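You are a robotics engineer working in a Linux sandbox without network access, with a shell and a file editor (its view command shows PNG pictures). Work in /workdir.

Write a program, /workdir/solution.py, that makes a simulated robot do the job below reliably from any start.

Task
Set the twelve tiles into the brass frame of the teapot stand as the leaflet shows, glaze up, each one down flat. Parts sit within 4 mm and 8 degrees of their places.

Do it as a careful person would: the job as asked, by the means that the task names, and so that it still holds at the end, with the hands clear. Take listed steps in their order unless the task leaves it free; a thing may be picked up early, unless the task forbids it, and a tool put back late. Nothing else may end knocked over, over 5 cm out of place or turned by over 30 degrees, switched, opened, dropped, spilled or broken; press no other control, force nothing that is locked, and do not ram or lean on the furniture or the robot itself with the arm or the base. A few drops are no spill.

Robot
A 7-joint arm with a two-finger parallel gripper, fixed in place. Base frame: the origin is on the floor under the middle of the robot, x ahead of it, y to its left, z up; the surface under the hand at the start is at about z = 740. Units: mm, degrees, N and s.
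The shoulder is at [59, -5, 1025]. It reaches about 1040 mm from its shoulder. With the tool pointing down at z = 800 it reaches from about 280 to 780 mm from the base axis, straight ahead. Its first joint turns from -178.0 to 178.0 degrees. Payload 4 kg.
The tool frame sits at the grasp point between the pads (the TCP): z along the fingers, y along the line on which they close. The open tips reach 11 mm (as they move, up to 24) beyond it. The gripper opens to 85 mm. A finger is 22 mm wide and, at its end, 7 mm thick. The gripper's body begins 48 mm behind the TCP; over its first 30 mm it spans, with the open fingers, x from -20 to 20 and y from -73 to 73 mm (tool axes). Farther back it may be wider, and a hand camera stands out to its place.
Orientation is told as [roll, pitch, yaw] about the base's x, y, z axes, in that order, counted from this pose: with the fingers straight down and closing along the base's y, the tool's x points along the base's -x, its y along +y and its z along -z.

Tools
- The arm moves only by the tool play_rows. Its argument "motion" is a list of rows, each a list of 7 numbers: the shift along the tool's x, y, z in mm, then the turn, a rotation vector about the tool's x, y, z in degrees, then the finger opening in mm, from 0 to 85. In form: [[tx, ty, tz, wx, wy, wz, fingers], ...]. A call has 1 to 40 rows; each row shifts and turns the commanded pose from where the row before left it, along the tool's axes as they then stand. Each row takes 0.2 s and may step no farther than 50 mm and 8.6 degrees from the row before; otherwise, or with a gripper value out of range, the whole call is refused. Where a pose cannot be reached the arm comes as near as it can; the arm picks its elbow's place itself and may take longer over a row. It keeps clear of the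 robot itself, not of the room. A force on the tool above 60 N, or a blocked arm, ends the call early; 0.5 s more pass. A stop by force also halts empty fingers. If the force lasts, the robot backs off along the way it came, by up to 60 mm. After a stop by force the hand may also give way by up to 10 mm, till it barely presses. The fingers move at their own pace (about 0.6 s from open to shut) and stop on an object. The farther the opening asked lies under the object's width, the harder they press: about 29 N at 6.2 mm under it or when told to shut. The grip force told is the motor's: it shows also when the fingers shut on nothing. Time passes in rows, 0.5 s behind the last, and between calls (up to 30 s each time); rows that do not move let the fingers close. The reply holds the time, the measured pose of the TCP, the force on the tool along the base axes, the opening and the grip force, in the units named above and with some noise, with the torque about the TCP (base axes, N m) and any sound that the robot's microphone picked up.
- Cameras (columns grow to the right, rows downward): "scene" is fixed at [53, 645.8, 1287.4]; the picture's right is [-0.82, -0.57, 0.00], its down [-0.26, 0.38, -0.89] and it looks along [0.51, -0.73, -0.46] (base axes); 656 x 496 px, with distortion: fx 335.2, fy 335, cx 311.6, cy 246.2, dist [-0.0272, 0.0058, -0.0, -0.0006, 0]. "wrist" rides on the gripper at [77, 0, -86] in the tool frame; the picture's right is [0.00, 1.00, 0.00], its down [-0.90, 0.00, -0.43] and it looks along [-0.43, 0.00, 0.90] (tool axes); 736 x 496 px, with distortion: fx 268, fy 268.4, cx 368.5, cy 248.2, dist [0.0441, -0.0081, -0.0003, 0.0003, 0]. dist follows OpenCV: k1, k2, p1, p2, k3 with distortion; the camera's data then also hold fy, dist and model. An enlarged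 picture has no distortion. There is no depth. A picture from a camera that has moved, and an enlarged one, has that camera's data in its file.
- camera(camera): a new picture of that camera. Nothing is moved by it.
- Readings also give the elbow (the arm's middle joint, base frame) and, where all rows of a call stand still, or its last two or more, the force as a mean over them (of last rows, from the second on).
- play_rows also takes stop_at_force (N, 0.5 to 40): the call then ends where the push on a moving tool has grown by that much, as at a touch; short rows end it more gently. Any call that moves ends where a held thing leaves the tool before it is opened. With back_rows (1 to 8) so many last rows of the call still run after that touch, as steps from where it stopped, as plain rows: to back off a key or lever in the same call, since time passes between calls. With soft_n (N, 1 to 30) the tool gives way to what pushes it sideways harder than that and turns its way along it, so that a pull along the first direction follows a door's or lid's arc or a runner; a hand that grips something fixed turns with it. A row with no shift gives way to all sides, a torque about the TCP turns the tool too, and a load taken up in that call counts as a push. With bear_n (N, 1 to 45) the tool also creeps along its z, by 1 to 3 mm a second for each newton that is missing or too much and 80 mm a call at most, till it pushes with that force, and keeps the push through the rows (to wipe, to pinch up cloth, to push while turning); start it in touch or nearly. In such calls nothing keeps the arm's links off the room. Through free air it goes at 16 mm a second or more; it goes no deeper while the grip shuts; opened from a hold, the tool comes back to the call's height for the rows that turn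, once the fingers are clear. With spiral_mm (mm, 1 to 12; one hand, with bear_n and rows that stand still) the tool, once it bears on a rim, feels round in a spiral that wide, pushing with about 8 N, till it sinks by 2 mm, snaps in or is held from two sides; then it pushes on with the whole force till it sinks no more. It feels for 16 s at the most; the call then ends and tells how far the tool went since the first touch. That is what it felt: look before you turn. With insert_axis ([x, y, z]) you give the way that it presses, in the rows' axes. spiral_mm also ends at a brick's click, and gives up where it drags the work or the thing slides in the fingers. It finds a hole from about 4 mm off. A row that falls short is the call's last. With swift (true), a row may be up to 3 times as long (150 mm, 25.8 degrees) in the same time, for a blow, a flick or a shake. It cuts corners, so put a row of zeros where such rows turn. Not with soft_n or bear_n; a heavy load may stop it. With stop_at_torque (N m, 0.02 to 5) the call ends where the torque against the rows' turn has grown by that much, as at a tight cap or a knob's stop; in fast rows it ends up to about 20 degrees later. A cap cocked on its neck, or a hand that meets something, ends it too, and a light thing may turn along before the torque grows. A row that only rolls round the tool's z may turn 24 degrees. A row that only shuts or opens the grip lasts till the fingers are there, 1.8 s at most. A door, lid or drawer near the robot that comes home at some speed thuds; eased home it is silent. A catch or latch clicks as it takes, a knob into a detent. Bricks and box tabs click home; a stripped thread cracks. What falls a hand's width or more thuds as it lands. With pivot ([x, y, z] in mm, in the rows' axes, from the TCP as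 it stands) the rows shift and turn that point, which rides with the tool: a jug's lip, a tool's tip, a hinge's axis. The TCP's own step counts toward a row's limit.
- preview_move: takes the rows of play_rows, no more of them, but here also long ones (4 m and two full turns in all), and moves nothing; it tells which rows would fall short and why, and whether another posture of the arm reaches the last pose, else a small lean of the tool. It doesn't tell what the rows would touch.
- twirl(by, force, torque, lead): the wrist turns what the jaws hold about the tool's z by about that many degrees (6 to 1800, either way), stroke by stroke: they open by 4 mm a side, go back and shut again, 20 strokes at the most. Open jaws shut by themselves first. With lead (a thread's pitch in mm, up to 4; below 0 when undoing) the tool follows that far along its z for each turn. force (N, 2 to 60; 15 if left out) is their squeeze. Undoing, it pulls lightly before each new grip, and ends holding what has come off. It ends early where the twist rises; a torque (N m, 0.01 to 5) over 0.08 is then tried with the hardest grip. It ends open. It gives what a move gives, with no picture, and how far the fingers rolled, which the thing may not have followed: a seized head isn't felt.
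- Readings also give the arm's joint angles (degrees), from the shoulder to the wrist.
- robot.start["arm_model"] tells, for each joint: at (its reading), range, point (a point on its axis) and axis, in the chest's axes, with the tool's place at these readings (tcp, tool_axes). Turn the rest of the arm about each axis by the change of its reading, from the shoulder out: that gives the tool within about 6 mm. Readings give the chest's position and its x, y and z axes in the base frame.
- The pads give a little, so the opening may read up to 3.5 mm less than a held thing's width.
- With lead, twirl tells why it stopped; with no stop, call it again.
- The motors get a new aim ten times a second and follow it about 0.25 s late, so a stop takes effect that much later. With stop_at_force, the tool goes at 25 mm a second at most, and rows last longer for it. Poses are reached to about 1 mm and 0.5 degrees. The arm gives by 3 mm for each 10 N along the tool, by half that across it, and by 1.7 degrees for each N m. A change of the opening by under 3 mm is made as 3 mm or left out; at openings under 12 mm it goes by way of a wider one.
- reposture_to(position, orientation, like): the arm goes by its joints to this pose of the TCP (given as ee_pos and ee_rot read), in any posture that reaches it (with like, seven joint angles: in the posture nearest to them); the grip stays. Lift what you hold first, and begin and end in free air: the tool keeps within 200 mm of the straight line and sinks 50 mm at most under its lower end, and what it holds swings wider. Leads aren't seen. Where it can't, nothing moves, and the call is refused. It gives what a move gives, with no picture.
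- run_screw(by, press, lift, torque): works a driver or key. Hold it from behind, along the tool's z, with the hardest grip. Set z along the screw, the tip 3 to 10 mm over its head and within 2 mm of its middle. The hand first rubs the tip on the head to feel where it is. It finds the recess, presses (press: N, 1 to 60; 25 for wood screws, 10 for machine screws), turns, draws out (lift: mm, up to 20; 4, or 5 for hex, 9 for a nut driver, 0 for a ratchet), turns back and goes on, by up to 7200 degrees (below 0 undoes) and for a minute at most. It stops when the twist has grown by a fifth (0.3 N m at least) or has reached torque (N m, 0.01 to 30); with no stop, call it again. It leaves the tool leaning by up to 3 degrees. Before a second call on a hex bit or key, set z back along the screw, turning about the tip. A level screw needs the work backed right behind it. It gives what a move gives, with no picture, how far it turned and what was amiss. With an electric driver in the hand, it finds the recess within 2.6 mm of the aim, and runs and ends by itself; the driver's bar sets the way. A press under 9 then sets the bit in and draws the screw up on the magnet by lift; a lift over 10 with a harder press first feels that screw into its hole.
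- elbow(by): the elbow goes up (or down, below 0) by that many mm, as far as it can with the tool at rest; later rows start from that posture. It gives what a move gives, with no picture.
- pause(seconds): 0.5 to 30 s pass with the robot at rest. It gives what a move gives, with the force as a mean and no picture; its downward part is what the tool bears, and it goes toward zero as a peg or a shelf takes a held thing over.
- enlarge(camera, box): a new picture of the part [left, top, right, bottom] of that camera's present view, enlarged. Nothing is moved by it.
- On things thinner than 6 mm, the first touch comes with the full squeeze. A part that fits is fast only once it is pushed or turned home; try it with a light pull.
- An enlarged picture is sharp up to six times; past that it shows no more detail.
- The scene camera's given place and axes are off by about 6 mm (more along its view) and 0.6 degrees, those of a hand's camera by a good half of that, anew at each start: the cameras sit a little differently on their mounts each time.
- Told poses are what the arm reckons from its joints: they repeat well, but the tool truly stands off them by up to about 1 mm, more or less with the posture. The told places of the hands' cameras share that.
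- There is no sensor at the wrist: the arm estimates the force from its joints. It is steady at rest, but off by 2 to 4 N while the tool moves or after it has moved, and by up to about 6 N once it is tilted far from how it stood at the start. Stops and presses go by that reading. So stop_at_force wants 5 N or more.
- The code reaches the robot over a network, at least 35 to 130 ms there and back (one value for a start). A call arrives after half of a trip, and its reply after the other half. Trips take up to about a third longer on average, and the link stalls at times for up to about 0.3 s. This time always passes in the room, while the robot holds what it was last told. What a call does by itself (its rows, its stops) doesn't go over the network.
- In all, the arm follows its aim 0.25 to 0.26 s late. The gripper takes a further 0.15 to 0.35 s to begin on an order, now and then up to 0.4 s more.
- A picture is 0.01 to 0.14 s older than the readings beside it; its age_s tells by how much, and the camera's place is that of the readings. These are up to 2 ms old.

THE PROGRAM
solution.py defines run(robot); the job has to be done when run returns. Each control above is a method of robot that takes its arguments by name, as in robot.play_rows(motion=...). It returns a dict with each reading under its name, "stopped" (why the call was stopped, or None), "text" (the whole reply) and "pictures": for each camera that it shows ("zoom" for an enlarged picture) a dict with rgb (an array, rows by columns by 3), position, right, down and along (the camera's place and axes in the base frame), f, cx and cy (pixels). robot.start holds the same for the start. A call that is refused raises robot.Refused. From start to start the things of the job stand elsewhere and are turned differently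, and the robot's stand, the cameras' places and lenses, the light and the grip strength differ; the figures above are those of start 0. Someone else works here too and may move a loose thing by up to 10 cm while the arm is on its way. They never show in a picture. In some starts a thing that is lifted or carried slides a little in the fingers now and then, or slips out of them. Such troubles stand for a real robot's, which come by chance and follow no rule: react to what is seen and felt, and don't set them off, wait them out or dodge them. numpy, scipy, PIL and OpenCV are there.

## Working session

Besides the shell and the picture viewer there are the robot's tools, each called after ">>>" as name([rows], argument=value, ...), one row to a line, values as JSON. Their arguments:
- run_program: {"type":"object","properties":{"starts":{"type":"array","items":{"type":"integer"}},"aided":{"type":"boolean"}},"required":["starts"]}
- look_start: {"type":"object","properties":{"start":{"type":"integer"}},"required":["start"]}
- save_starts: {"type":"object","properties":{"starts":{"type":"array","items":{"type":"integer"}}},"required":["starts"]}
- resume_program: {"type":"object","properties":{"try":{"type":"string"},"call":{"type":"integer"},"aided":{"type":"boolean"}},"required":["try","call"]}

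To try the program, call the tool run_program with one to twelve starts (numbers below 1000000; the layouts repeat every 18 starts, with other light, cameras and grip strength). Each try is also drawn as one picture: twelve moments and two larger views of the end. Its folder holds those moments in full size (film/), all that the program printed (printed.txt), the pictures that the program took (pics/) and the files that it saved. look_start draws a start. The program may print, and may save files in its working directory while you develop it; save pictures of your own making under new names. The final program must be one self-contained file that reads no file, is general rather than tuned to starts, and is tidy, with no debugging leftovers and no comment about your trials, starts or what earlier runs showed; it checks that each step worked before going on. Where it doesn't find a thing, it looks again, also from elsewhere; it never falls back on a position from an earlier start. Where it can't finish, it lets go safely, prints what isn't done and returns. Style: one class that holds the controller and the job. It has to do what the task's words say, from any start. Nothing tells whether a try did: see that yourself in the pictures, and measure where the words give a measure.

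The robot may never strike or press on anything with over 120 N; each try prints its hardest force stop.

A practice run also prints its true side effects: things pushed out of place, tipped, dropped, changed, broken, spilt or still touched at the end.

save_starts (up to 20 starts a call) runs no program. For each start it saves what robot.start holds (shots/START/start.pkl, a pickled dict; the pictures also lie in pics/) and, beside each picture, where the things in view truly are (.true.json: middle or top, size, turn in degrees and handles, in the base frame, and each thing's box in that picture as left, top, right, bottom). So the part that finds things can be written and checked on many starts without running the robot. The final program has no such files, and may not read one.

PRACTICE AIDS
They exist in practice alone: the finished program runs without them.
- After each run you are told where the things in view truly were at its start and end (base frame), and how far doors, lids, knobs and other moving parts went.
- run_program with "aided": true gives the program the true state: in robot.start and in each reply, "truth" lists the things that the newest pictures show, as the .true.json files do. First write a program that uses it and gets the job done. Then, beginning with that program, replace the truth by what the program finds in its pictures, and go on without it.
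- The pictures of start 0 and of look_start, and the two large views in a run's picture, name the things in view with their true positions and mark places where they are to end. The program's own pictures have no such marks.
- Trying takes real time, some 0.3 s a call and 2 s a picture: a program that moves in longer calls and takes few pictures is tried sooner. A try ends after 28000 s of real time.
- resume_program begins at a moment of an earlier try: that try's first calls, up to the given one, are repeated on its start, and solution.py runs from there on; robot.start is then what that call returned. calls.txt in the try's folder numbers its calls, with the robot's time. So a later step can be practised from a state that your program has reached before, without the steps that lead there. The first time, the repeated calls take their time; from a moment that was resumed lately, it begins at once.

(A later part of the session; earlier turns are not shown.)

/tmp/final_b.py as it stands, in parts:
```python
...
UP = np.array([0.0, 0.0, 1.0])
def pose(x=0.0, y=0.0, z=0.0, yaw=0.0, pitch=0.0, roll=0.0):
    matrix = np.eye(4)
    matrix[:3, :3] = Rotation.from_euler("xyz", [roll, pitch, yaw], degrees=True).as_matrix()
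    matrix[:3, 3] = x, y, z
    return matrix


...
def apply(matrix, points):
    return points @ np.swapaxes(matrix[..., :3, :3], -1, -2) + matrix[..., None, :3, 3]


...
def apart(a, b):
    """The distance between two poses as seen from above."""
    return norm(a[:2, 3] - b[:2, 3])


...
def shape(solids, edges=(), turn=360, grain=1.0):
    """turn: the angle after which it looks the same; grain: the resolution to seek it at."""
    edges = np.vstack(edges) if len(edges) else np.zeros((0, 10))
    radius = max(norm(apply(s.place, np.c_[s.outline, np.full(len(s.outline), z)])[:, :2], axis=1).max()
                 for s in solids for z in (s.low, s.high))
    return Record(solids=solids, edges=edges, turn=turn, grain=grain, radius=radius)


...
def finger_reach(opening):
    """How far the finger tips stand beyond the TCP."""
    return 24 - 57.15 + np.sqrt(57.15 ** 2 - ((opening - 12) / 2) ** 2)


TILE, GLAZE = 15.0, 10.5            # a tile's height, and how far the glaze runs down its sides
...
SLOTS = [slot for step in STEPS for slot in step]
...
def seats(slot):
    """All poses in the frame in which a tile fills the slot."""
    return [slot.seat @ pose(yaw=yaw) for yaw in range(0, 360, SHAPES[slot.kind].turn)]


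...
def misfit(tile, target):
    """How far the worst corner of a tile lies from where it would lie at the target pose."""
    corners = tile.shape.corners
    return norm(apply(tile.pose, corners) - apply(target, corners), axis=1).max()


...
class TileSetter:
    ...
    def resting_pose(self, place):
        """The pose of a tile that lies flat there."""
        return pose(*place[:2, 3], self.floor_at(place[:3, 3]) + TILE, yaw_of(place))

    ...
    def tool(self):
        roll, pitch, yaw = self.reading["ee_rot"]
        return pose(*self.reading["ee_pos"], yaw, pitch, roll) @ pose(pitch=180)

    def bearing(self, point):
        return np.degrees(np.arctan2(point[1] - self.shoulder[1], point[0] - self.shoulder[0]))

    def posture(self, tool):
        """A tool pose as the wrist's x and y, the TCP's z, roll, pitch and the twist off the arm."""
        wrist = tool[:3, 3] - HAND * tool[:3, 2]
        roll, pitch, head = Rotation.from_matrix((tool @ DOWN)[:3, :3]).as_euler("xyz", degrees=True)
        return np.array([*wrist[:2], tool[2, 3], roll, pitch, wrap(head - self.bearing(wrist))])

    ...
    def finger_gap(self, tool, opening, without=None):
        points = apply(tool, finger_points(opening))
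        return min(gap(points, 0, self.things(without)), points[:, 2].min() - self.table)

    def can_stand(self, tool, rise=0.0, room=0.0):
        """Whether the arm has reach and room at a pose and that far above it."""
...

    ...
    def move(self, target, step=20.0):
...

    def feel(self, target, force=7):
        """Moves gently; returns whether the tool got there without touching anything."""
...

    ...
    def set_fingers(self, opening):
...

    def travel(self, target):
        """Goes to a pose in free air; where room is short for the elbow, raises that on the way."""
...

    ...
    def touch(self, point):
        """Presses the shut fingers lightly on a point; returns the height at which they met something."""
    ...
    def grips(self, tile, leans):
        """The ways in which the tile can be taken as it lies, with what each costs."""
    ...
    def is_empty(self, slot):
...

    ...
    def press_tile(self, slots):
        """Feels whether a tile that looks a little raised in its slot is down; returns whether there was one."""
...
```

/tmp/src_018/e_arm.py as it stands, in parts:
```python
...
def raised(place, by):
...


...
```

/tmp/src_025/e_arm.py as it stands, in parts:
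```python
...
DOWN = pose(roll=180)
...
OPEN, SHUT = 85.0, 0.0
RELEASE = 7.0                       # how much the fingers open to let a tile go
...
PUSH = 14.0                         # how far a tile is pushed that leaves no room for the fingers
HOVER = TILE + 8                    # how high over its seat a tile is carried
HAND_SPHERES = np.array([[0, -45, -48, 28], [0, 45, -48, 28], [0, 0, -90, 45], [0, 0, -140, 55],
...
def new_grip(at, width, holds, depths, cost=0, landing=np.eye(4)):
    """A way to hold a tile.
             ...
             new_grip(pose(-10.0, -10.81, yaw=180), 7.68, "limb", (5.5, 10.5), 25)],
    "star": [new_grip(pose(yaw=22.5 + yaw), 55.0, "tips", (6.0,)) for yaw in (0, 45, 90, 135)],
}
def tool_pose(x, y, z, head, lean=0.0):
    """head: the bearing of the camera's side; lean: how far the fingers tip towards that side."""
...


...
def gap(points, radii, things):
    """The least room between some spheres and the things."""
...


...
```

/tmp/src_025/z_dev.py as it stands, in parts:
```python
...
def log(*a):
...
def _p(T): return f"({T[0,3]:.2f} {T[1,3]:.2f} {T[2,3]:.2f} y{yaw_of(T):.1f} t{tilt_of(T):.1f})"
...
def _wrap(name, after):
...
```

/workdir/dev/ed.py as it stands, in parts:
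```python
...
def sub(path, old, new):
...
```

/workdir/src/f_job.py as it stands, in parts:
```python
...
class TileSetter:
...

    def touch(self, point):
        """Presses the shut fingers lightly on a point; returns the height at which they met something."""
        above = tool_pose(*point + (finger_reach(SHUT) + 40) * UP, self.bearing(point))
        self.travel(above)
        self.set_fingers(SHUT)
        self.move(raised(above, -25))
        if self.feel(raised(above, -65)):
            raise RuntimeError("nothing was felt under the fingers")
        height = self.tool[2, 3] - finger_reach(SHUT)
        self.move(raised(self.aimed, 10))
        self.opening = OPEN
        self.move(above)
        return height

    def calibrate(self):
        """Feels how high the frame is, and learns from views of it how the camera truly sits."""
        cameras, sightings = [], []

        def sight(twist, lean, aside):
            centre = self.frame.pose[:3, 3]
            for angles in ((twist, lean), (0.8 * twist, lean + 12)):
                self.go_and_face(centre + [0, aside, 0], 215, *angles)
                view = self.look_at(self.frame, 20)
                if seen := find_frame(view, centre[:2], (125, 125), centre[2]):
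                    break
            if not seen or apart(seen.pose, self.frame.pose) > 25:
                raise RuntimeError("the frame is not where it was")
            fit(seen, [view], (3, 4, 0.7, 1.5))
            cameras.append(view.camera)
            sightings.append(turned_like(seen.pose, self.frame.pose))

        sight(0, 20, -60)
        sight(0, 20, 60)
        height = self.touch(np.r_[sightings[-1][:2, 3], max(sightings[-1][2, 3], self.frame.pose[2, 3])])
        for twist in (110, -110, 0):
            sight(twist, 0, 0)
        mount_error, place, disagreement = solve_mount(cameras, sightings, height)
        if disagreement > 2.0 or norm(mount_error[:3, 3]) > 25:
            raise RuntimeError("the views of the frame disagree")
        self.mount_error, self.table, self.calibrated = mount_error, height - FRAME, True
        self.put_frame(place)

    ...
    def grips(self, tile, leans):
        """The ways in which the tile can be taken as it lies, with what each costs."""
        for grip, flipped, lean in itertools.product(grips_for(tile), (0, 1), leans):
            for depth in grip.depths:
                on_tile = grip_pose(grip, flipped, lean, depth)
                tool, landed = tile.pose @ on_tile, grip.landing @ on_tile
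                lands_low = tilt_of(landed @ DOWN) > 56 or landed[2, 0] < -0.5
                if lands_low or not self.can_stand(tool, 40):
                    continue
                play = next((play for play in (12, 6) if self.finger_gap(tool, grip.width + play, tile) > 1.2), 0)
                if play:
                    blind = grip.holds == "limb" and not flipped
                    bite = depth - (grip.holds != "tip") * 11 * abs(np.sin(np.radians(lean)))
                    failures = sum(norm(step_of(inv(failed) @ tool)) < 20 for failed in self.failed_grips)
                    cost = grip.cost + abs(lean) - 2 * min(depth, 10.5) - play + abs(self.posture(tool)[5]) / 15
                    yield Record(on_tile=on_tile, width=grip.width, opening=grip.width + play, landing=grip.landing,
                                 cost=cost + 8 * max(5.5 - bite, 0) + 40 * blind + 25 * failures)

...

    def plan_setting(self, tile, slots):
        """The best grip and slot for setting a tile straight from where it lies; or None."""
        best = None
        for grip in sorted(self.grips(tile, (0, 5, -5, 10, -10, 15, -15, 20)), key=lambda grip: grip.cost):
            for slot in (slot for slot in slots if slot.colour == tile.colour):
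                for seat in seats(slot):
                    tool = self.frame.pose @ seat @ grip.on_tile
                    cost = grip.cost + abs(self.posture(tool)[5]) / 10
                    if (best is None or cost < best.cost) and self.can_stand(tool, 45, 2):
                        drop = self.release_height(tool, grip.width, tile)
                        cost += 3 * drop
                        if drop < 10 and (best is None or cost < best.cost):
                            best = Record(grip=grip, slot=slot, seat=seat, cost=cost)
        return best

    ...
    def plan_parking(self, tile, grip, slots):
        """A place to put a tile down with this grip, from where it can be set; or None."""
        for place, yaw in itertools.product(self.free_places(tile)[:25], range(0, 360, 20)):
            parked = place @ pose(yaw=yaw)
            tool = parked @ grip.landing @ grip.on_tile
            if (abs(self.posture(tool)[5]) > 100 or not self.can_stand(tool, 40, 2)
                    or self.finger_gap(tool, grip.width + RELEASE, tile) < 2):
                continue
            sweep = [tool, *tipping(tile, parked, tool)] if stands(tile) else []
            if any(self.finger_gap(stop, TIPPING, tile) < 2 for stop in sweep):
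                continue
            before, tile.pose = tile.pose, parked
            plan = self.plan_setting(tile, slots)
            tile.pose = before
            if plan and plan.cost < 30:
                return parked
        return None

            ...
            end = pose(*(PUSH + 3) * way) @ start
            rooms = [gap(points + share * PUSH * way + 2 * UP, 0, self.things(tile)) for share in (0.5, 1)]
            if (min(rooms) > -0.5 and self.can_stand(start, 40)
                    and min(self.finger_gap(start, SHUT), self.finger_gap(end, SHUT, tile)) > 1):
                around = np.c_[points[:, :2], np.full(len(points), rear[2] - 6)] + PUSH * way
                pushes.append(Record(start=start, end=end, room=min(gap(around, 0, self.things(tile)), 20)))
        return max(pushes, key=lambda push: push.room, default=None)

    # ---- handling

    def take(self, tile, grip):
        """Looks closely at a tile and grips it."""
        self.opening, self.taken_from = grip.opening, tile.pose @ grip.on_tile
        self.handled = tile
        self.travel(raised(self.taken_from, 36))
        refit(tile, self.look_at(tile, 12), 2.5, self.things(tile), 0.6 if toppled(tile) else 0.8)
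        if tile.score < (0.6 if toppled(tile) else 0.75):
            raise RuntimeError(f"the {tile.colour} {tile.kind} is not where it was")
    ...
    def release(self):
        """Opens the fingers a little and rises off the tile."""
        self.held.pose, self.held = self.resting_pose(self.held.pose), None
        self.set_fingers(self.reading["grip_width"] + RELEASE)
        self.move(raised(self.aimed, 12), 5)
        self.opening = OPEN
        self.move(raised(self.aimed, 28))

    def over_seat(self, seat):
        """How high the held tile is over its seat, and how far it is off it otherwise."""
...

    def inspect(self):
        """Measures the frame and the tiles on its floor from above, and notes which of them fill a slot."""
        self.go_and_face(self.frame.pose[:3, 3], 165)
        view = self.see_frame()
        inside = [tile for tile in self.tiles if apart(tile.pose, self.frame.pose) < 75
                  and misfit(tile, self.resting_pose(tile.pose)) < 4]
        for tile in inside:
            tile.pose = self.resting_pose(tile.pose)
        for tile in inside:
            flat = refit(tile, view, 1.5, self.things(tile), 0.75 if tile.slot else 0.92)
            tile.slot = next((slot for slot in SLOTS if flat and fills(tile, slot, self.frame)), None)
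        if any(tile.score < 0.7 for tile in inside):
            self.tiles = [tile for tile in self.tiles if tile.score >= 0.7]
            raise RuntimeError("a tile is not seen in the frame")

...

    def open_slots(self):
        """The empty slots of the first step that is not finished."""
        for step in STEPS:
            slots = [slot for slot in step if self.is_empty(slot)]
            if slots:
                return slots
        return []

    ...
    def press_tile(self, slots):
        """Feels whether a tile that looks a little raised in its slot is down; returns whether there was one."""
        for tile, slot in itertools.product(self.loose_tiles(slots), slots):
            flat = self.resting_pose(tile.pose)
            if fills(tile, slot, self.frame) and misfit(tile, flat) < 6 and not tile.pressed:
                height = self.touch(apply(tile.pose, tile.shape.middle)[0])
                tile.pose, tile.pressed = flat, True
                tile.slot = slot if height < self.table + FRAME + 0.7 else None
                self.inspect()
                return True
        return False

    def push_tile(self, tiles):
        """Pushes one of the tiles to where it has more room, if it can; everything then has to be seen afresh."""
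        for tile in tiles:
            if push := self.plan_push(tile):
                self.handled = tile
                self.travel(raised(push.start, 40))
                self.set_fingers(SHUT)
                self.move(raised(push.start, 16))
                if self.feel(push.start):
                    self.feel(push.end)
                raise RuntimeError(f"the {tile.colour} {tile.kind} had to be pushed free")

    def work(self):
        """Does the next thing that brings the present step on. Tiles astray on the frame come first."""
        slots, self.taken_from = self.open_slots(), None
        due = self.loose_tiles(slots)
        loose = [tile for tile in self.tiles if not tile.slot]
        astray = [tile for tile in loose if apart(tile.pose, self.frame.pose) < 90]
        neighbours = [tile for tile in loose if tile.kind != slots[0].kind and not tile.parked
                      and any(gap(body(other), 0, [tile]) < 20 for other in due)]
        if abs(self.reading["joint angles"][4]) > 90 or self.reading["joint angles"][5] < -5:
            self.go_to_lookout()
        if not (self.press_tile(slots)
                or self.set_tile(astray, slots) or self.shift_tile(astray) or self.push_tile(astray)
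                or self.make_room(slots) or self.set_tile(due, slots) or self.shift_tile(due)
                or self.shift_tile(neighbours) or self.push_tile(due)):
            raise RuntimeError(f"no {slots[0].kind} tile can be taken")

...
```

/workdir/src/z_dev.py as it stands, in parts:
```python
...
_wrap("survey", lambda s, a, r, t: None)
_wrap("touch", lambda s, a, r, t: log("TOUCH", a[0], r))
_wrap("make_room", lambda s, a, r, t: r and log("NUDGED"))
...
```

View /workdir/my/m1.png

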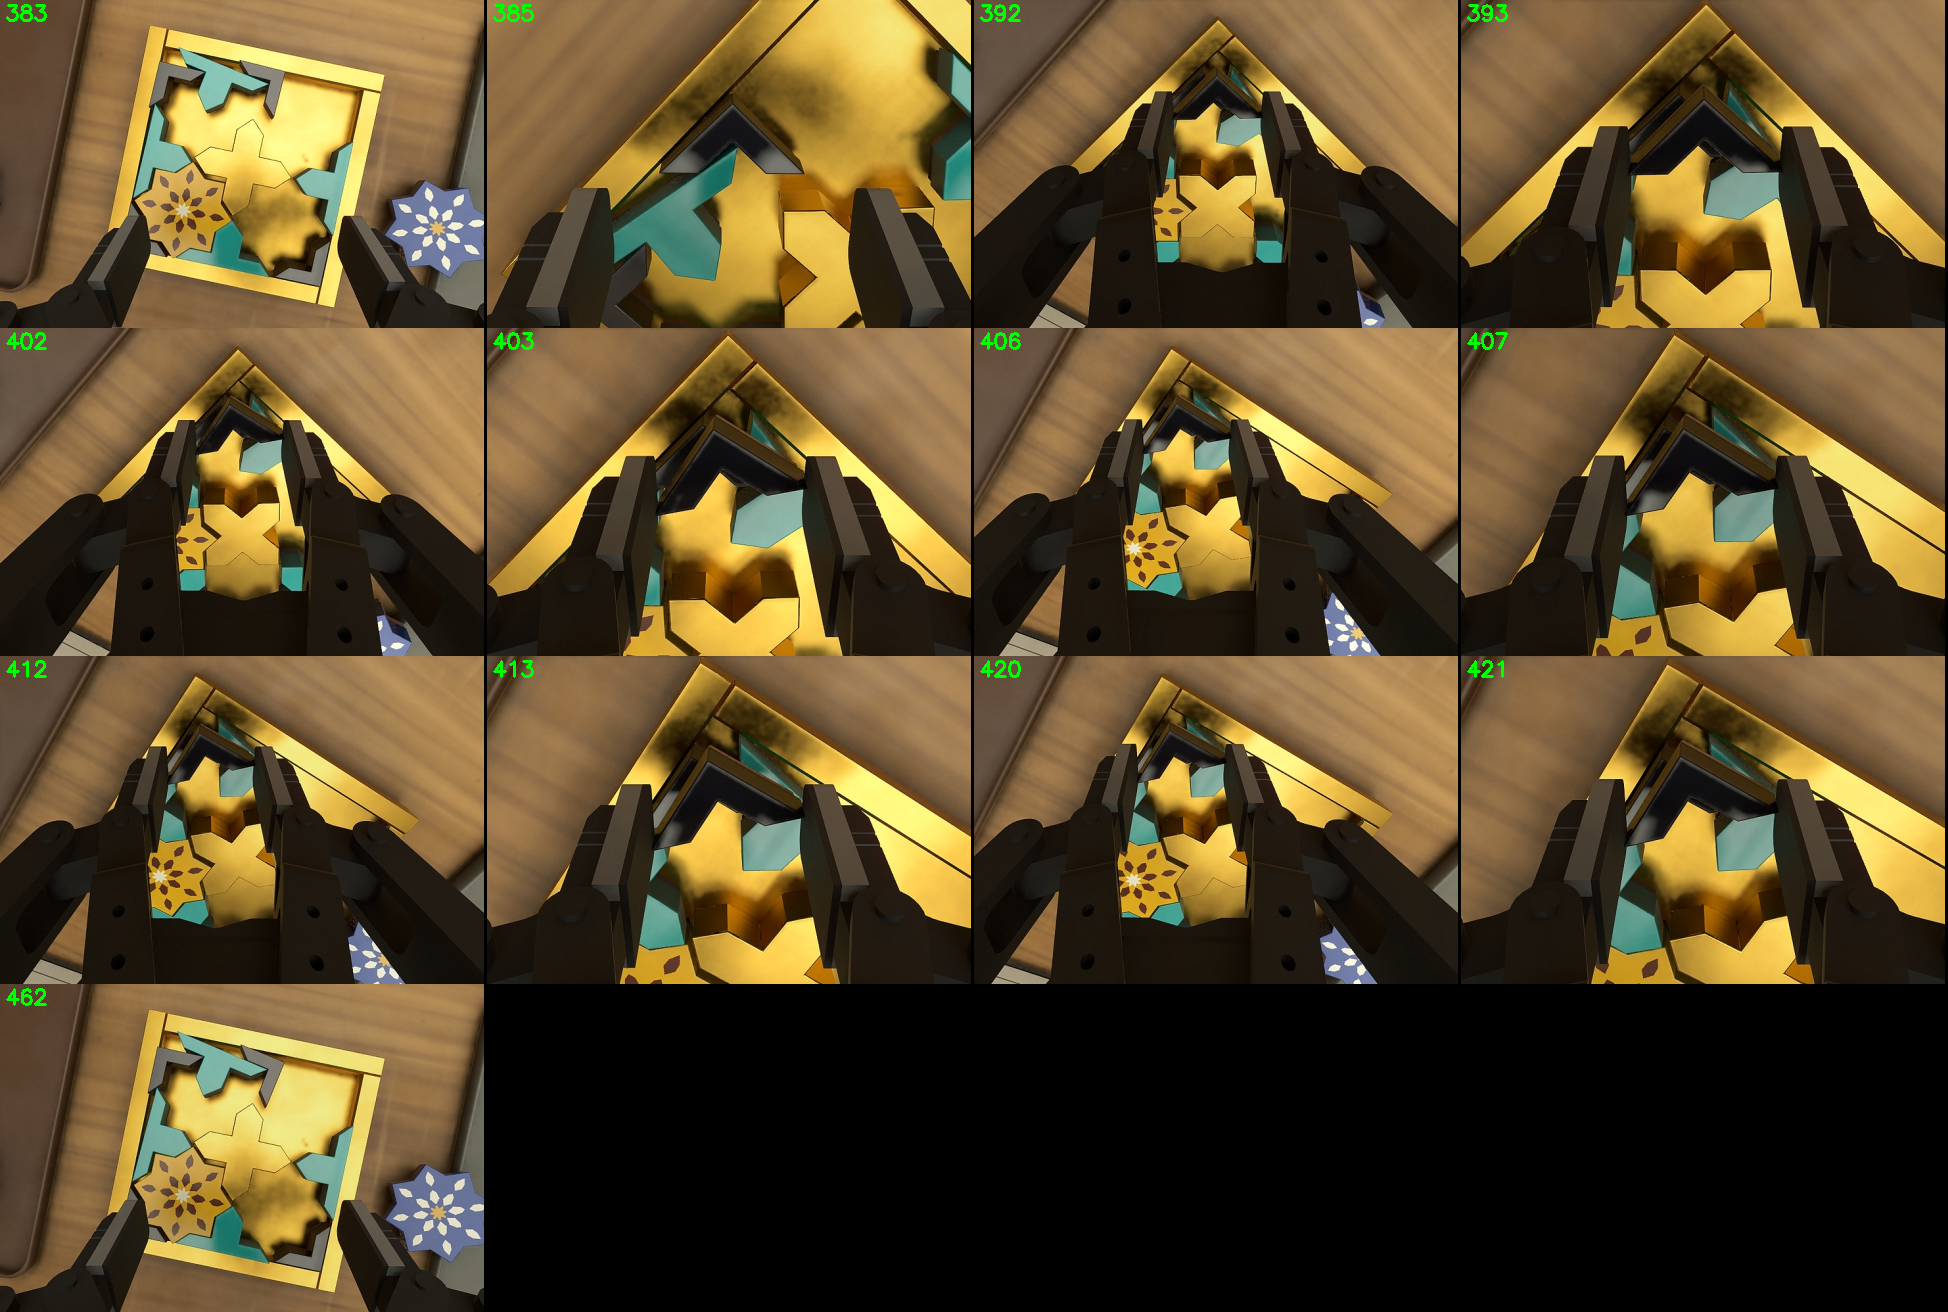

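```bash
cd /workdir && cat > dev/t21.py <<'E'
import glob,re,sys,numpy as np
for f in sorted(sum((glob.glob(f'runs/{a}*/log.txt') for a in sys.argv[1:]),[])):
    L=open(f).read().splitlines(); out=[]
    for i,l in enumerate(L):
        if 'TOOK' in l:
            col=l.split('TOOK ')[1].split()[0]; hz=float(re.findall(r'hold \[.*?([-\d.]+) *\]',l)[0]); n0=l.split()[0]
            for m in L[i+1:i+40]:
                if 'TROUBLE' in m: out.append(f'{n0}{col} hz{hz:.1f} '+m.split('TROUBLE in')[1][8:40]+' @'+m.split()[0]); break
                if 'see_heldF' in m:
                    d=np.array(re.findall(r' d \[(.*?)\]',m)[0].split(),float)
                    if abs(d[2])>2.5 or np.hypot(d[3],d[4])>3.5: out.append(f'{n0}{col} hz{hz:.1f} d{d} s{m.split()[5]}')
                    break
    if out: print(f.split('/')[1],*out,sep='\n    ')
E
python3 dev/t21.py 01 02
```

```text
012_start10
    [59black hz17.0 d[-0.68  0.77  2.67  0.27 -0.27  0.67] s0.98
012_start5
    [84black hz21.6 d[-0.2  -1.4   3.24  0.79  2.27  0.14] s0.95
    [101black hz17.8 e tile slipped out of the finger @[102
012_start6
    [124black hz21.9 d[-0.16 -1.14  3.45 -0.06  0.25 -0.25] s0.96
012_start7
    [198teal hz16.6 d[-1.28  2.59  2.75  0.11  0.42  0.34] s0.96
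012_start8
    [110black hz17.4 d[-1.35 -0.67  2.19 -1.07  3.93 -0.16] s0.89
    [131teal hz13.5 d[-0.95 -1.78 -1.58  7.37  1.04 -0.23] s0.95
013_start0
    [78black hz14.8 d[-1.38 -1.2  -2.94 -4.97 -6.93  0.95] s0.92
    [185black hz18.9 d[ 3.51 -0.58 -2.69  0.01  2.12  2.47] s0.92
    [199black hz13.9 d[-1.47  1.09  0.75 -2.71 -3.89  1.91] s0.94
    [255black hz14.1 d[-1.52 -1.97 -6.08  0.68 -0.51  0.06] s0.90
    [422black hz13.8 d[-3.11 -0.92 -6.74  1.2  -0.1   0.94] s0.90
    [436black hz14.6 d[-1.05 -1.11 -3.84 -4.95 -5.62  0.36] s0.92
    [464black hz11.4 d[ 0.39 -0.19  0.34 -3.52  2.73 -1.11] s0.79
    [562black hz20.6 d[-0.33  0.41  1.41  0.15 -3.81  1.87] s0.99
013_start17
    [168black hz11.7 d[-2.48 -2.37 -5.17 -0.01 -0.17 -0.48] s0.85
    [210black hz18.3 d[-2.43 -0.43 -6.56  0.97  0.39  1.45] s0.89
    [252black hz14.2 d[-1.02 -0.77 -2.37 -3.66 -7.47  1.26] s0.91
    [266black hz14.0 d[-0.47  0.26 -0.04 -3.61  2.45  0.21] s0.86
    [280black hz15.9 d[ 0.68 -0.31  0.09 -3.52  2.58 -0.85] s0.84
    [308black hz22.5 d[ 0.72  0.71 -0.85 -0.37 -4.02 -1.18] s0.96
    [322black hz14.0 d[-1.95 -1.75 -7.42  0.92 -0.02 -0.09] s0.89
    [336black hz17.6 d[-1.94 -1.77 -6.63  0.55 -0.44  0.44] s0.91
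    [378black hz18.1 d[-1.54 -1.21 -5.75  0.02 -1.62 -0.26] s0.88
    [429black hz19.8 d[ 0.04  0.68  0.97 -3.62  1.08  2.27] s0.99
014_start13
    [124black hz17.4 d[ 0.7   0.21  2.55 -0.32 -0.59 -0.53] s0.88
014_start14
    [88black hz22.2 the tile slipped out of the fing @[90
    [140black hz14.8 d[-1.64 -0.82 -7.22  0.96 -1.22  0.05] s0.91
014_start15
    [69black hz18.8 d[-2.09  1.11  3.95  0.76  0.08  1.16] s0.89
014_start20
    [240blue hz13.3 d[-0.04 -0.61 -2.92  1.73  0.38  0.03] s0.91
014_start23
    [92black hz21.2 d[ 0.02 -1.2   3.64  0.33 -0.08 -0.7 ] s0.96
    [316red hz14.5 d[-0.07  0.54 -0.43 -1.38  3.84 -0.12] s0.84
014_start8
    [118black hz17.4 d[-1.33 -1.46  2.12 -1.06  4.55  0.81] s0.87
    [271blue hz13.4 d[-0.11 -1.07 -3.37  1.96  3.96  0.08] s0.83
014_start9
    [127black hz14.6 d[ 0.58 -0.7  -4.17 -4.76 -8.45  0.24] s0.90
    [233teal hz13.4 d[ 0.32 -1.68 -0.12  4.32 -0.64 -0.3 ] s0.93
015_start14
    [73black hz14.6 d[-0.22 -0.34 -2.66 -3.85 -7.53  0.19] s0.91
016_start1
    [49black hz16.6 e black corner is not where it w @[61
016_start12
    [76teal hz19.4 e black corner is not where it w @[86
    [157teal hz19.3 e black corner is not where it w @[167
016_start17
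    [216teal hz18.7 e fingers touched something at t @[228
017_start14
    [66black hz16.8 the frame is not where it was @[69
    [202black hz14.2 d[-0.23  0.02 -2.65 -4.52 -6.67  1.05] s0.90
    [343blue hz14.0 a move was stopped: stopped in r @[345
017_start19
    [212yellow hz14.1 d[-0.27 -0.94 -1.17 -1.24 -3.7  -0.43] s0.90
017_start21
    [86black hz18.8 d[-0.27 -1.25  2.89 -0.15 -0.73 -0.08] s0.97
    [163teal hz13.6 d[-0.25 -0.27  0.12  3.81 -0.13 -0.19] s0.97
017_start24
    [67black hz17.0 d[ 0.15 -1.83  3.48 -0.67  0.09 -0.57] s0.85
    [196teal hz13.0 d[-0.5  -1.61  0.5   4.49 -0.07 -0.18] s0.94
    [236teal hz14.4 d[-0.6   0.26  0.2   4.21 -0.22 -0.15] s0.97
017_start25
    [84black hz19.3 d[ 0.79 -1.12  2.92  0.41  3.35  0.92] s0.95
    [106black hz21.0 d[-0.24 -0.39 -2.43  0.65 -4.67  1.03] s0.98
    [203teal hz16.3 d[-1.12 -1.07  0.41  3.76  0.08 -0.11] s0.97
    [224yellow hz13.5 d[ 0.83  0.38 -2.62  1.41  3.27  0.23] s0.87
017_start27
    [123black hz12.6 d[-0.98 -1.75 -6.7   1.72  0.21 -0.72] s0.93
017_start28
    [91black hz18.8 d[ 0.64 -0.17  0.54  3.42  0.82 -0.12] s0.97
    [243teal hz14.0 d[ 0.4  -0.71 -0.28  4.29 -0.24 -0.11] s0.97
017_start32
    [69black hz17.2 d[-1.38  0.36  2.82 -1.99 -0.4  -0.33] s0.99
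    [261teal hz14.7 d[ 0.25 -0.51  1.43  3.97 -0.05 -0.02] s0.97
018_start29
    [125black hz12.2 d[-0.73  0.06  3.23 -0.14 -0.69  0.35] s0.82
018_start30
    [181teal hz13.0 d[ 0.23 -2.63 -0.34  6.14 -0.27 -0.11] s0.93
    [248yellow hz14.1 d[ 0.07  0.84 -3.25  2.87  8.18  0.03] s0.85
018_start34
    [156teal hz13.7 d[ 0.46 -1.88 -0.    3.78 -0.02  0.07] s0.96
    [203teal hz13.9 d[-0.55 -1.78  0.08  4.8  -0.05  0.48] s0.96
018_start36
    [114black hz16.8 d[-1.27 -1.62  1.88 -4.11  1.08 -1.02] s0.87
018_start38
    [99black hz18.3 d[-0.55 -0.65  3.28  0.25  0.39 -0.16] s0.94
018_start50
    [124black hz14.6 d[-0.66 -1.06 -2.45 -4.68 -6.48  2.3 ] s0.90
018_start57
    [87black hz18.1 d[-0.82 -1.42 -1.36  4.24 -2.75 -1.13] s0.95
019_start0
    [53black hz17.1 P slip @[55
    [168black hz17.1 P slip @[170
    [203black hz17.3 P slip @[205
    [268black hz26.9 e black corner is not where it w @[291
019_start1
    [47black hz17.4 P slip @[49
    [74black hz16.8 P slip @[76
    [382teal hz13.6 P slip @[384
    [568teal hz14.8 d[-1.36  1.14 -2.15  3.2  -2.82 -0.04] s0.96
    [852teal hz14.8 the arm fell short of its aim @[854
019_start12
    [45black hz17.3 P slip @[47
    [129black hz17.2 P slip @[131
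    [194black hz16.7 P slip @[196
019_start2
    [128black hz19.8 d[-0.45 -0.17  2.85 -1.05  0.69 -0.83] s0.94
    [189teal hz13.2 P slip @[191
    [265teal hz17.8 P slip @[267
    [296teal hz16.9 P slip @[298
019_start3
    [71black hz16.8 P slip @[73
    [107black hz16.5 d[-3.7  -0.37  3.47 -0.25 -1.56 -0.16] s0.89
    [275teal hz18.0 P slip @[277
    [354teal hz13.5 P slip @[356
019_start4
    [109black hz13.7 P slip @[111
019_start6
    [97black hz16.7 d[-0.4  -0.68  2.95  0.52 -0.1  -0.09] s0.96
    [148black hz18.8 d[-0.48 -2.16  2.87  0.91  1.37  0.05] s0.90
    [190teal hz13.4 P slip @[192
    [242teal hz12.9 P slip @[244
    [382white hz14.3 P slip @[384
019_start9
    [125black hz12.2 d[ 0.26 -0.45 -3.71 -3.81 -7.32  0.95] s0.91
    [209teal hz13.8 P slip @[211
    [264teal hz13.8 P slip @[266
    [355teal hz14.0 P slip @[357
    [528teal hz13.1 d[-0.94 -4.71 -2.76 14.21 -0.61 -0.1 ] s0.91
021_start9
    [269teal hz13.7 d[-0.6  -3.23 -3.54 12.36 -0.23 -0.1 ] s0.94
023_start12
    [75black hz18.9 d[ 0.97 -0.23  2.6   0.84  1.06  0.11] s0.91
024_start10
    [66black hz17.3 P slip @[68
    [155black hz16.7 P slip @[157
024_start11
    [70black hz16.5 P slip @[72
    [374blue hz14.2 P slip @[376
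024_start13
    [113black hz18.6 P slip @[115
    [144black hz18.2 d[ 0.25 -2.42  4.75 -4.1   1.32 -1.56] s0.84
    [232teal hz14.2 P slip @[234
    [449red hz13.6 a move was stopped: stopped in r @[450
024_start14
    [93black hz18.2 P slip @[95
    [150black hz15.0 d[-1.19  0.09 -2.69 -4.58 -7.24  0.81] s0.91
    [163black hz16.5 P slip @[165
    [363white hz14.1 move was stopped: stopped in row @[364
024_start15
    [90black hz17.1 P slip @[92
    [221teal hz16.4 P slip @[223
024_start5
    [100black hz18.4 d[-0.47 -0.45 -2.77  2.69  1.14 -0.49] s0.94
    [167teal hz12.9 P slip @[169
    [219teal hz13.5 P slip @[221
    [404red hz13.0 the tile slipped out of the fing @[405
024_start7
    [89black hz18.7 d[-0.39 -0.9   2.53  0.61  2.09  0.56] s0.95
    [145teal hz13.2 P slip @[147
    [174teal hz13.7 P slip @[176
    [373white hz13.9 a move was stopped: stopped in r @[374
024_start8
    [120black hz16.7 d[-0.9  -0.52  1.93 -1.28  4.34  0.58] s0.90
    [139teal hz13.3 P slip @[141
    [370blue hz14.1 P slip @[372
027_start110
    [85black hz18.9 d[ 0.64 -0.88  2.74  0.39 -0.09  0.18] s0.94
027_start114
    [294red hz13.6 d[ 0.11  0.8  -0.95 -2.13  2.78  0.21] s0.80
027_start118
    [84black hz18.8 d[ 0.03 -0.05  3.   -0.01  0.7   0.21] s0.98
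028_start121
    [152black hz16.5 d[ 1.29 -0.37  0.7   4.52 -4.58  0.49] s0.99
    [271blue hz14.0 d[-1.57 -0.23 -2.82 -0.93 -0.43  0.21] s0.89
028_start122
    [133black hz14.7 d[-0.03 -1.07 -2.98  0.76 -1.03 -0.65] s0.87
028_start123
    [83black hz19.1 d[ 0.05 -0.94  2.74  0.49  0.6   0.02] s0.97
    [310red hz13.5 the tile slipped out of the fing @[312
028_start124
    [86black hz16.5 d[-2.35 -0.98  3.09  1.15 -0.22  0.98] s0.97
028_start126
    [217yellow hz14.1 the tile slipped out of the fing @[219
    [292blue hz14.1 a move was stopped: stopped in r @[293
028_start129
    [88black hz18.0 d[ 0.21 -0.08  2.53  0.28  0.23  0.06] s0.98
```

```bash
cd /workdir && cp -r src /tmp/src_b && cat dev/ed.py && PYTHONPATH=dev python3 - <<'E'
from ed import *
sub(E,'HOVER = TILE + 8 ','HOVER = TILE + 16')
sub(E,'''    "star": [new_grip(pose(yaw=22.5 + yaw), 55.0, "tips", (6.0,)) for yaw in (0, 45, 90, 135)],''',
'''    "star": [new_grip(pose(yaw=22.5 + yaw), 55.0, "tips", (depth,), cost)
             for yaw in (0, 45, 90, 135) for depth, cost in ((9.0, 0), (5.5, 15))],''')
sub(J,'''    def plan_setting(self, tile, slots):
        """The best grip and slot for setting a tile straight from where it lies; or None."""
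        best = None
        for grip in sorted(self.grips(tile, (0, 5, -5, 10, -10, 15, -15, 20)), key=lambda grip: grip.cost):
            for slot in (slot for slot in slots if slot.colour == tile.colour):
''','''    def slots_for(self, tile, slots):
        """Those of the slots that take this tile and that no other loose tile blocks."""
        loose = [other for other in self.tiles if not other.slot and other is not tile]
        return [slot for slot in slots if slot.colour == tile.colour
                and gap(apply(raised(self.frame.pose @ slot.seat, 5), tile.shape.edges[:, :3]), 0, loose) > -1]

    def plan_setting(self, tile, slots):
        """The best grip and slot for setting a tile straight from where it lies; or None."""
        best, slots = None, self.slots_for(tile, slots)
        for grip in sorted(self.grips(tile, (0, 5, -5, 10, -10, 15, -15, 20)), key=lambda grip: grip.cost):
            for slot in slots:
''')
sub(J,"if drop < 10 and (best","if drop < 10.5 and (best")
sub(J,'''        """A place to put a tile down with this grip, from where it can be set; or None."""''',
'''        """A place to put a tile down with this grip, from where it can be set or is off the frame; or None."""''')
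sub(J,'''                continue
            before, tile.pose = tile.pose, parked
''','''                continue
            if self.is_astray(tile):
                return parked
            before, tile.pose = tile.pose, parked
''')
sub(J,'''    # ---- handling
''','''    def plan_slide(self, tile, seat):
        """The tool's pose on a tile in which the shut fingers press on it alone, up to its seat; or None."""
        best = Record(on_tile=None, merit=-np.inf)
        for x, y, head in itertools.product((-5, -2.5, 0, 2.5, 5), (-5, -2.5, 0, 2.5, 5), range(0, 360, 15)):
            on_tile = tool_pose(*tile.shape.middle[0] + [x, y, finger_reach(SHUT)], head)
            tools = [place @ on_tile for place in (tile.pose, seat)]
            room = min(self.finger_gap(raised(tool, -3), SHUT, tile) for tool in tools)
            merit = min(room, 2) - 0.15 * np.hypot(x, y) - abs(self.posture(tools[0])[5]) / 150
            if room > 0 and merit > best.merit and all(self.can_stand(tool, 40) for tool in tools):
                best = Record(on_tile=on_tile, merit=merit)
        return best.on_tile

    # ---- handling
''')
sub(J,'''    def inspect(self):''','''    def slide(self, tile, slot):
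        """Draws a tile over the frame's floor into a slot nearby, under the shut fingers; returns whether it could."""
        seat = min((self.frame.pose @ seat for seat in seats(slot)), key=lambda seat: misfit(tile, seat))
        if misfit(tile, seat) > 35 or tile.nudges > 2 or (on_tile := self.plan_slide(tile, seat)) is None:
            return False
        self.handled, tile.nudges = tile, tile.nudges + 1
        self.touch(tile.pose @ on_tile)
        pressed = raised(np.eye(4), self.tool[2, 3] - (seat @ on_tile)[2, 3] - 2)
        self.move(pressed @ tile.pose @ on_tile, 2)
        self.move(pressed @ seat @ on_tile, 2)
        tile.pose = seat
        self.rise()
        self.inspect()
        return True

    def inspect(self):''')
sub(J,'''    def touch(self, point):
        """Presses the shut fingers lightly on a point; returns the height at which they met something."""
        above = tool_pose(*point + (finger_reach(SHUT) + 40) * UP, self.bearing(point))
        self.travel(above)
        self.set_fingers(SHUT)
        self.move(raised(above, -25))
        if self.feel(raised(above, -65)):
            raise RuntimeError("nothing was felt under the fingers")
        height = self.tool[2, 3] - finger_reach(SHUT)
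        self.move(raised(self.aimed, 10))
        self.opening = OPEN
        self.move(above)
        return height
''','''    def touch(self, tool):
        """Comes down with the fingers shut until they meet something, at about that pose."""
        self.travel(raised(tool, 40))
        self.set_fingers(SHUT)
        self.move(raised(tool, 15))
        if self.feel(raised(tool, -25)):
            raise RuntimeError("nothing was felt under the fingers")

    def rise(self):
        """Lifts the empty fingers off what they were at, and opens them once they are clear."""
        self.move(raised(self.aimed, 12), 5)
        self.opening = OPEN
        self.move(raised(self.aimed, 28))

    def feel_height(self, point):
        """Presses lightly on a point; returns how high it truly is."""
        self.touch(tool_pose(*point + finger_reach(SHUT) * UP, self.bearing(point)))
        height = self.tool[2, 3] - finger_reach(SHUT)
        self.rise()
        return height
''')
sub(J,"height = self.touch(np.r_[","height = self.feel_height(np.r_[")
sub(J,"height = self.touch(apply(","height = self.feel_height(apply(")
sub(J,'''        self.set_fingers(self.reading["grip_width"] + RELEASE)
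        self.move(raised(self.aimed, 12), 5)
        self.opening = OPEN
        self.move(raised(self.aimed, 28))

    def over_seat''','''        self.set_fingers(self.reading["grip_width"] + RELEASE)
        self.rise()

    def over_seat''')
sub(J,'''    def open_slots(self):''','''    def is_astray(self, tile):
        return not tile.slot and apart(tile.pose, self.frame.pose) < 90

    def open_slots(self):''')
sub(J,'''    def push_tile(self, tiles):''','''    def slide_tile(self, tiles):
        """Slides one of the tiles, lying flat near an empty slot, into it; returns whether there was one for that."""
        empty = [slot for slot in SLOTS if self.is_empty(slot)]
        return any(self.slide(tile, slot) for tile in tiles if misfit(tile, self.resting_pose(tile.pose)) < 2
                   and apart(tile.pose, self.frame.pose) < 75 for slot in self.slots_for(tile, empty))

    def push_tile(self, tiles):''')
sub(J,"astray = [tile for tile in loose if apart(tile.pose, self.frame.pose) < 90]","astray = [tile for tile in loose if self.is_astray(tile)]")
sub(J,'''        if not (self.press_tile(slots)
''','''        if not (self.press_tile(slots) or self.slide_tile(astray)
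''')
sub(Z,'''_wrap("touch", lambda s, a, r, t: log("TOUCH", a[0], r))''','''_wrap("feel_height", lambda s, a, r, t: log("TOUCH", a[0], r))
_wrap("slide", lambda s, a, r, t: r and log("SLID", a[0].kind))
_wrap("plan_slide", lambda s, a, r, t: log("SLIDEPLAN", _p(a[0].pose), _p(a[1]), r is not None and _p(r @ DOWN), f"{t:.1f}s"))''')
E
grep -n "HOVER =" src/e_arm.py; dev/build.sh
```

```text
import os; os.chdir('/workdir')
def sub(path, old, new):
    s=open(path).read(); assert s.count(old)==1,(path,old,s.count(old)); open(path,'w').write(s.replace(old,new))
def between(path, a, b, new):
    s=open(path).read(); i=s.index(a); j=s.index(b,i) if b else len(s); open(path,'w').write(s[:i]+new+s[j:])
A='src/a_geometry.py'; B='src/b_vision.py'; C='src/c_fit.py'; D='src/d_find.py'; E='src/e_arm.py'; J='src/f_job.py'; Z='src/z_dev.py'
13:HOVER = TILE + 16                   # how high over its seat a tile is carried
1662 solution.py
```

>>> resume_program(try="029_start138", call=368, aided=true)

```text
start 138: the program ran to its end; ended at 926 s after 110 calls; force stops 0; side effects: none; picture: runs/030_start138/film.png
truly, at the start (base frame, mm): brass tile frame middle [606.0, 109.0, 752.0], turned 164.0 degrees; black corner tile middle [732.0, -230.0, 751.0], turned 133.0 degrees; teal edge tile middle [661.0, -199.0, 751.0], turned 82.0 degrees; blue star tile middle [582.0, -206.0, 751.0], turned 85.0 degrees; black corner tile middle [720.0, 303.0, 751.0], turned 90.0 degrees; teal edge tile middle [653.0, 299.0, 751.0], turned 81.0 degrees; white star tile middle [575.0, 291.0, 751.0], turned 84.0 degrees; black corner tile middle [720.0, -93.0, 751.0], turned 100.0 degrees; teal edge tile middle [656.0, -99.0, 751.0], turned 101.0 degrees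; yellow star tile middle [577.0, -100.0, 751.0], turned 104.0 degrees; black corner tile middle [732.0, 438.0, 751.0], turned 174.0 degrees; teal edge tile middle [647.0, 401.0, 751.0], turned 94.0 degrees; red star tile middle [569.0, 397.0, 751.0], turned 85.0 degrees; grey tile tray middle [646.0, -150.0, 745.0], turned 93.0 degrees; tile leaflet middle [378.0, 121.0, 873.0], turned 92.0 degrees
truly, at the end (base frame, mm): brass tile frame middle [606.0, 109.0, 752.0], turned 164.0 degrees; black corner tile middle [639.0, 50.0, 756.0], turned 74.0 degrees; teal edge tile middle [619.0, 155.0, 756.0], turned 164.0 degrees; blue star tile middle [629.0, 70.0, 756.0], turned 120.0 degrees; black corner tile middle [547.0, 76.0, 756.0], turned -16.0 degrees; teal edge tile middle [593.0, 63.0, 756.0], turned -15.0 degrees; white star tile middle [644.0, 131.0, 756.0], turned 75.0 degrees; black corner tile middle [665.0, 142.0, 756.0], turned 164.0 degrees; teal edge tile middle [652.0, 96.0, 756.0], turned 74.0 degrees; yellow star tile middle [585.0, 148.0, 756.0], turned 32.0 degrees; black corner tile middle [574.0, 168.0, 756.0], turned -105.0 degrees; teal edge tile middle [560.0, 119.0, 756.0], turned -106.0 degrees; red star tile middle [566.0, 86.0, 756.0], turned 119.0 degrees; tile leaflet middle [378.0, 121.0, 873.0], turned 92.0 degrees; brown tile tray middle [637.0, 348.0, 745.0], turned 93.0 degrees; grey tile tray middle [646.0, -150.0, 745.0], turned 93.0 degrees
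All twelve tiles are set.
calls 110 robot 926s real 926s
```

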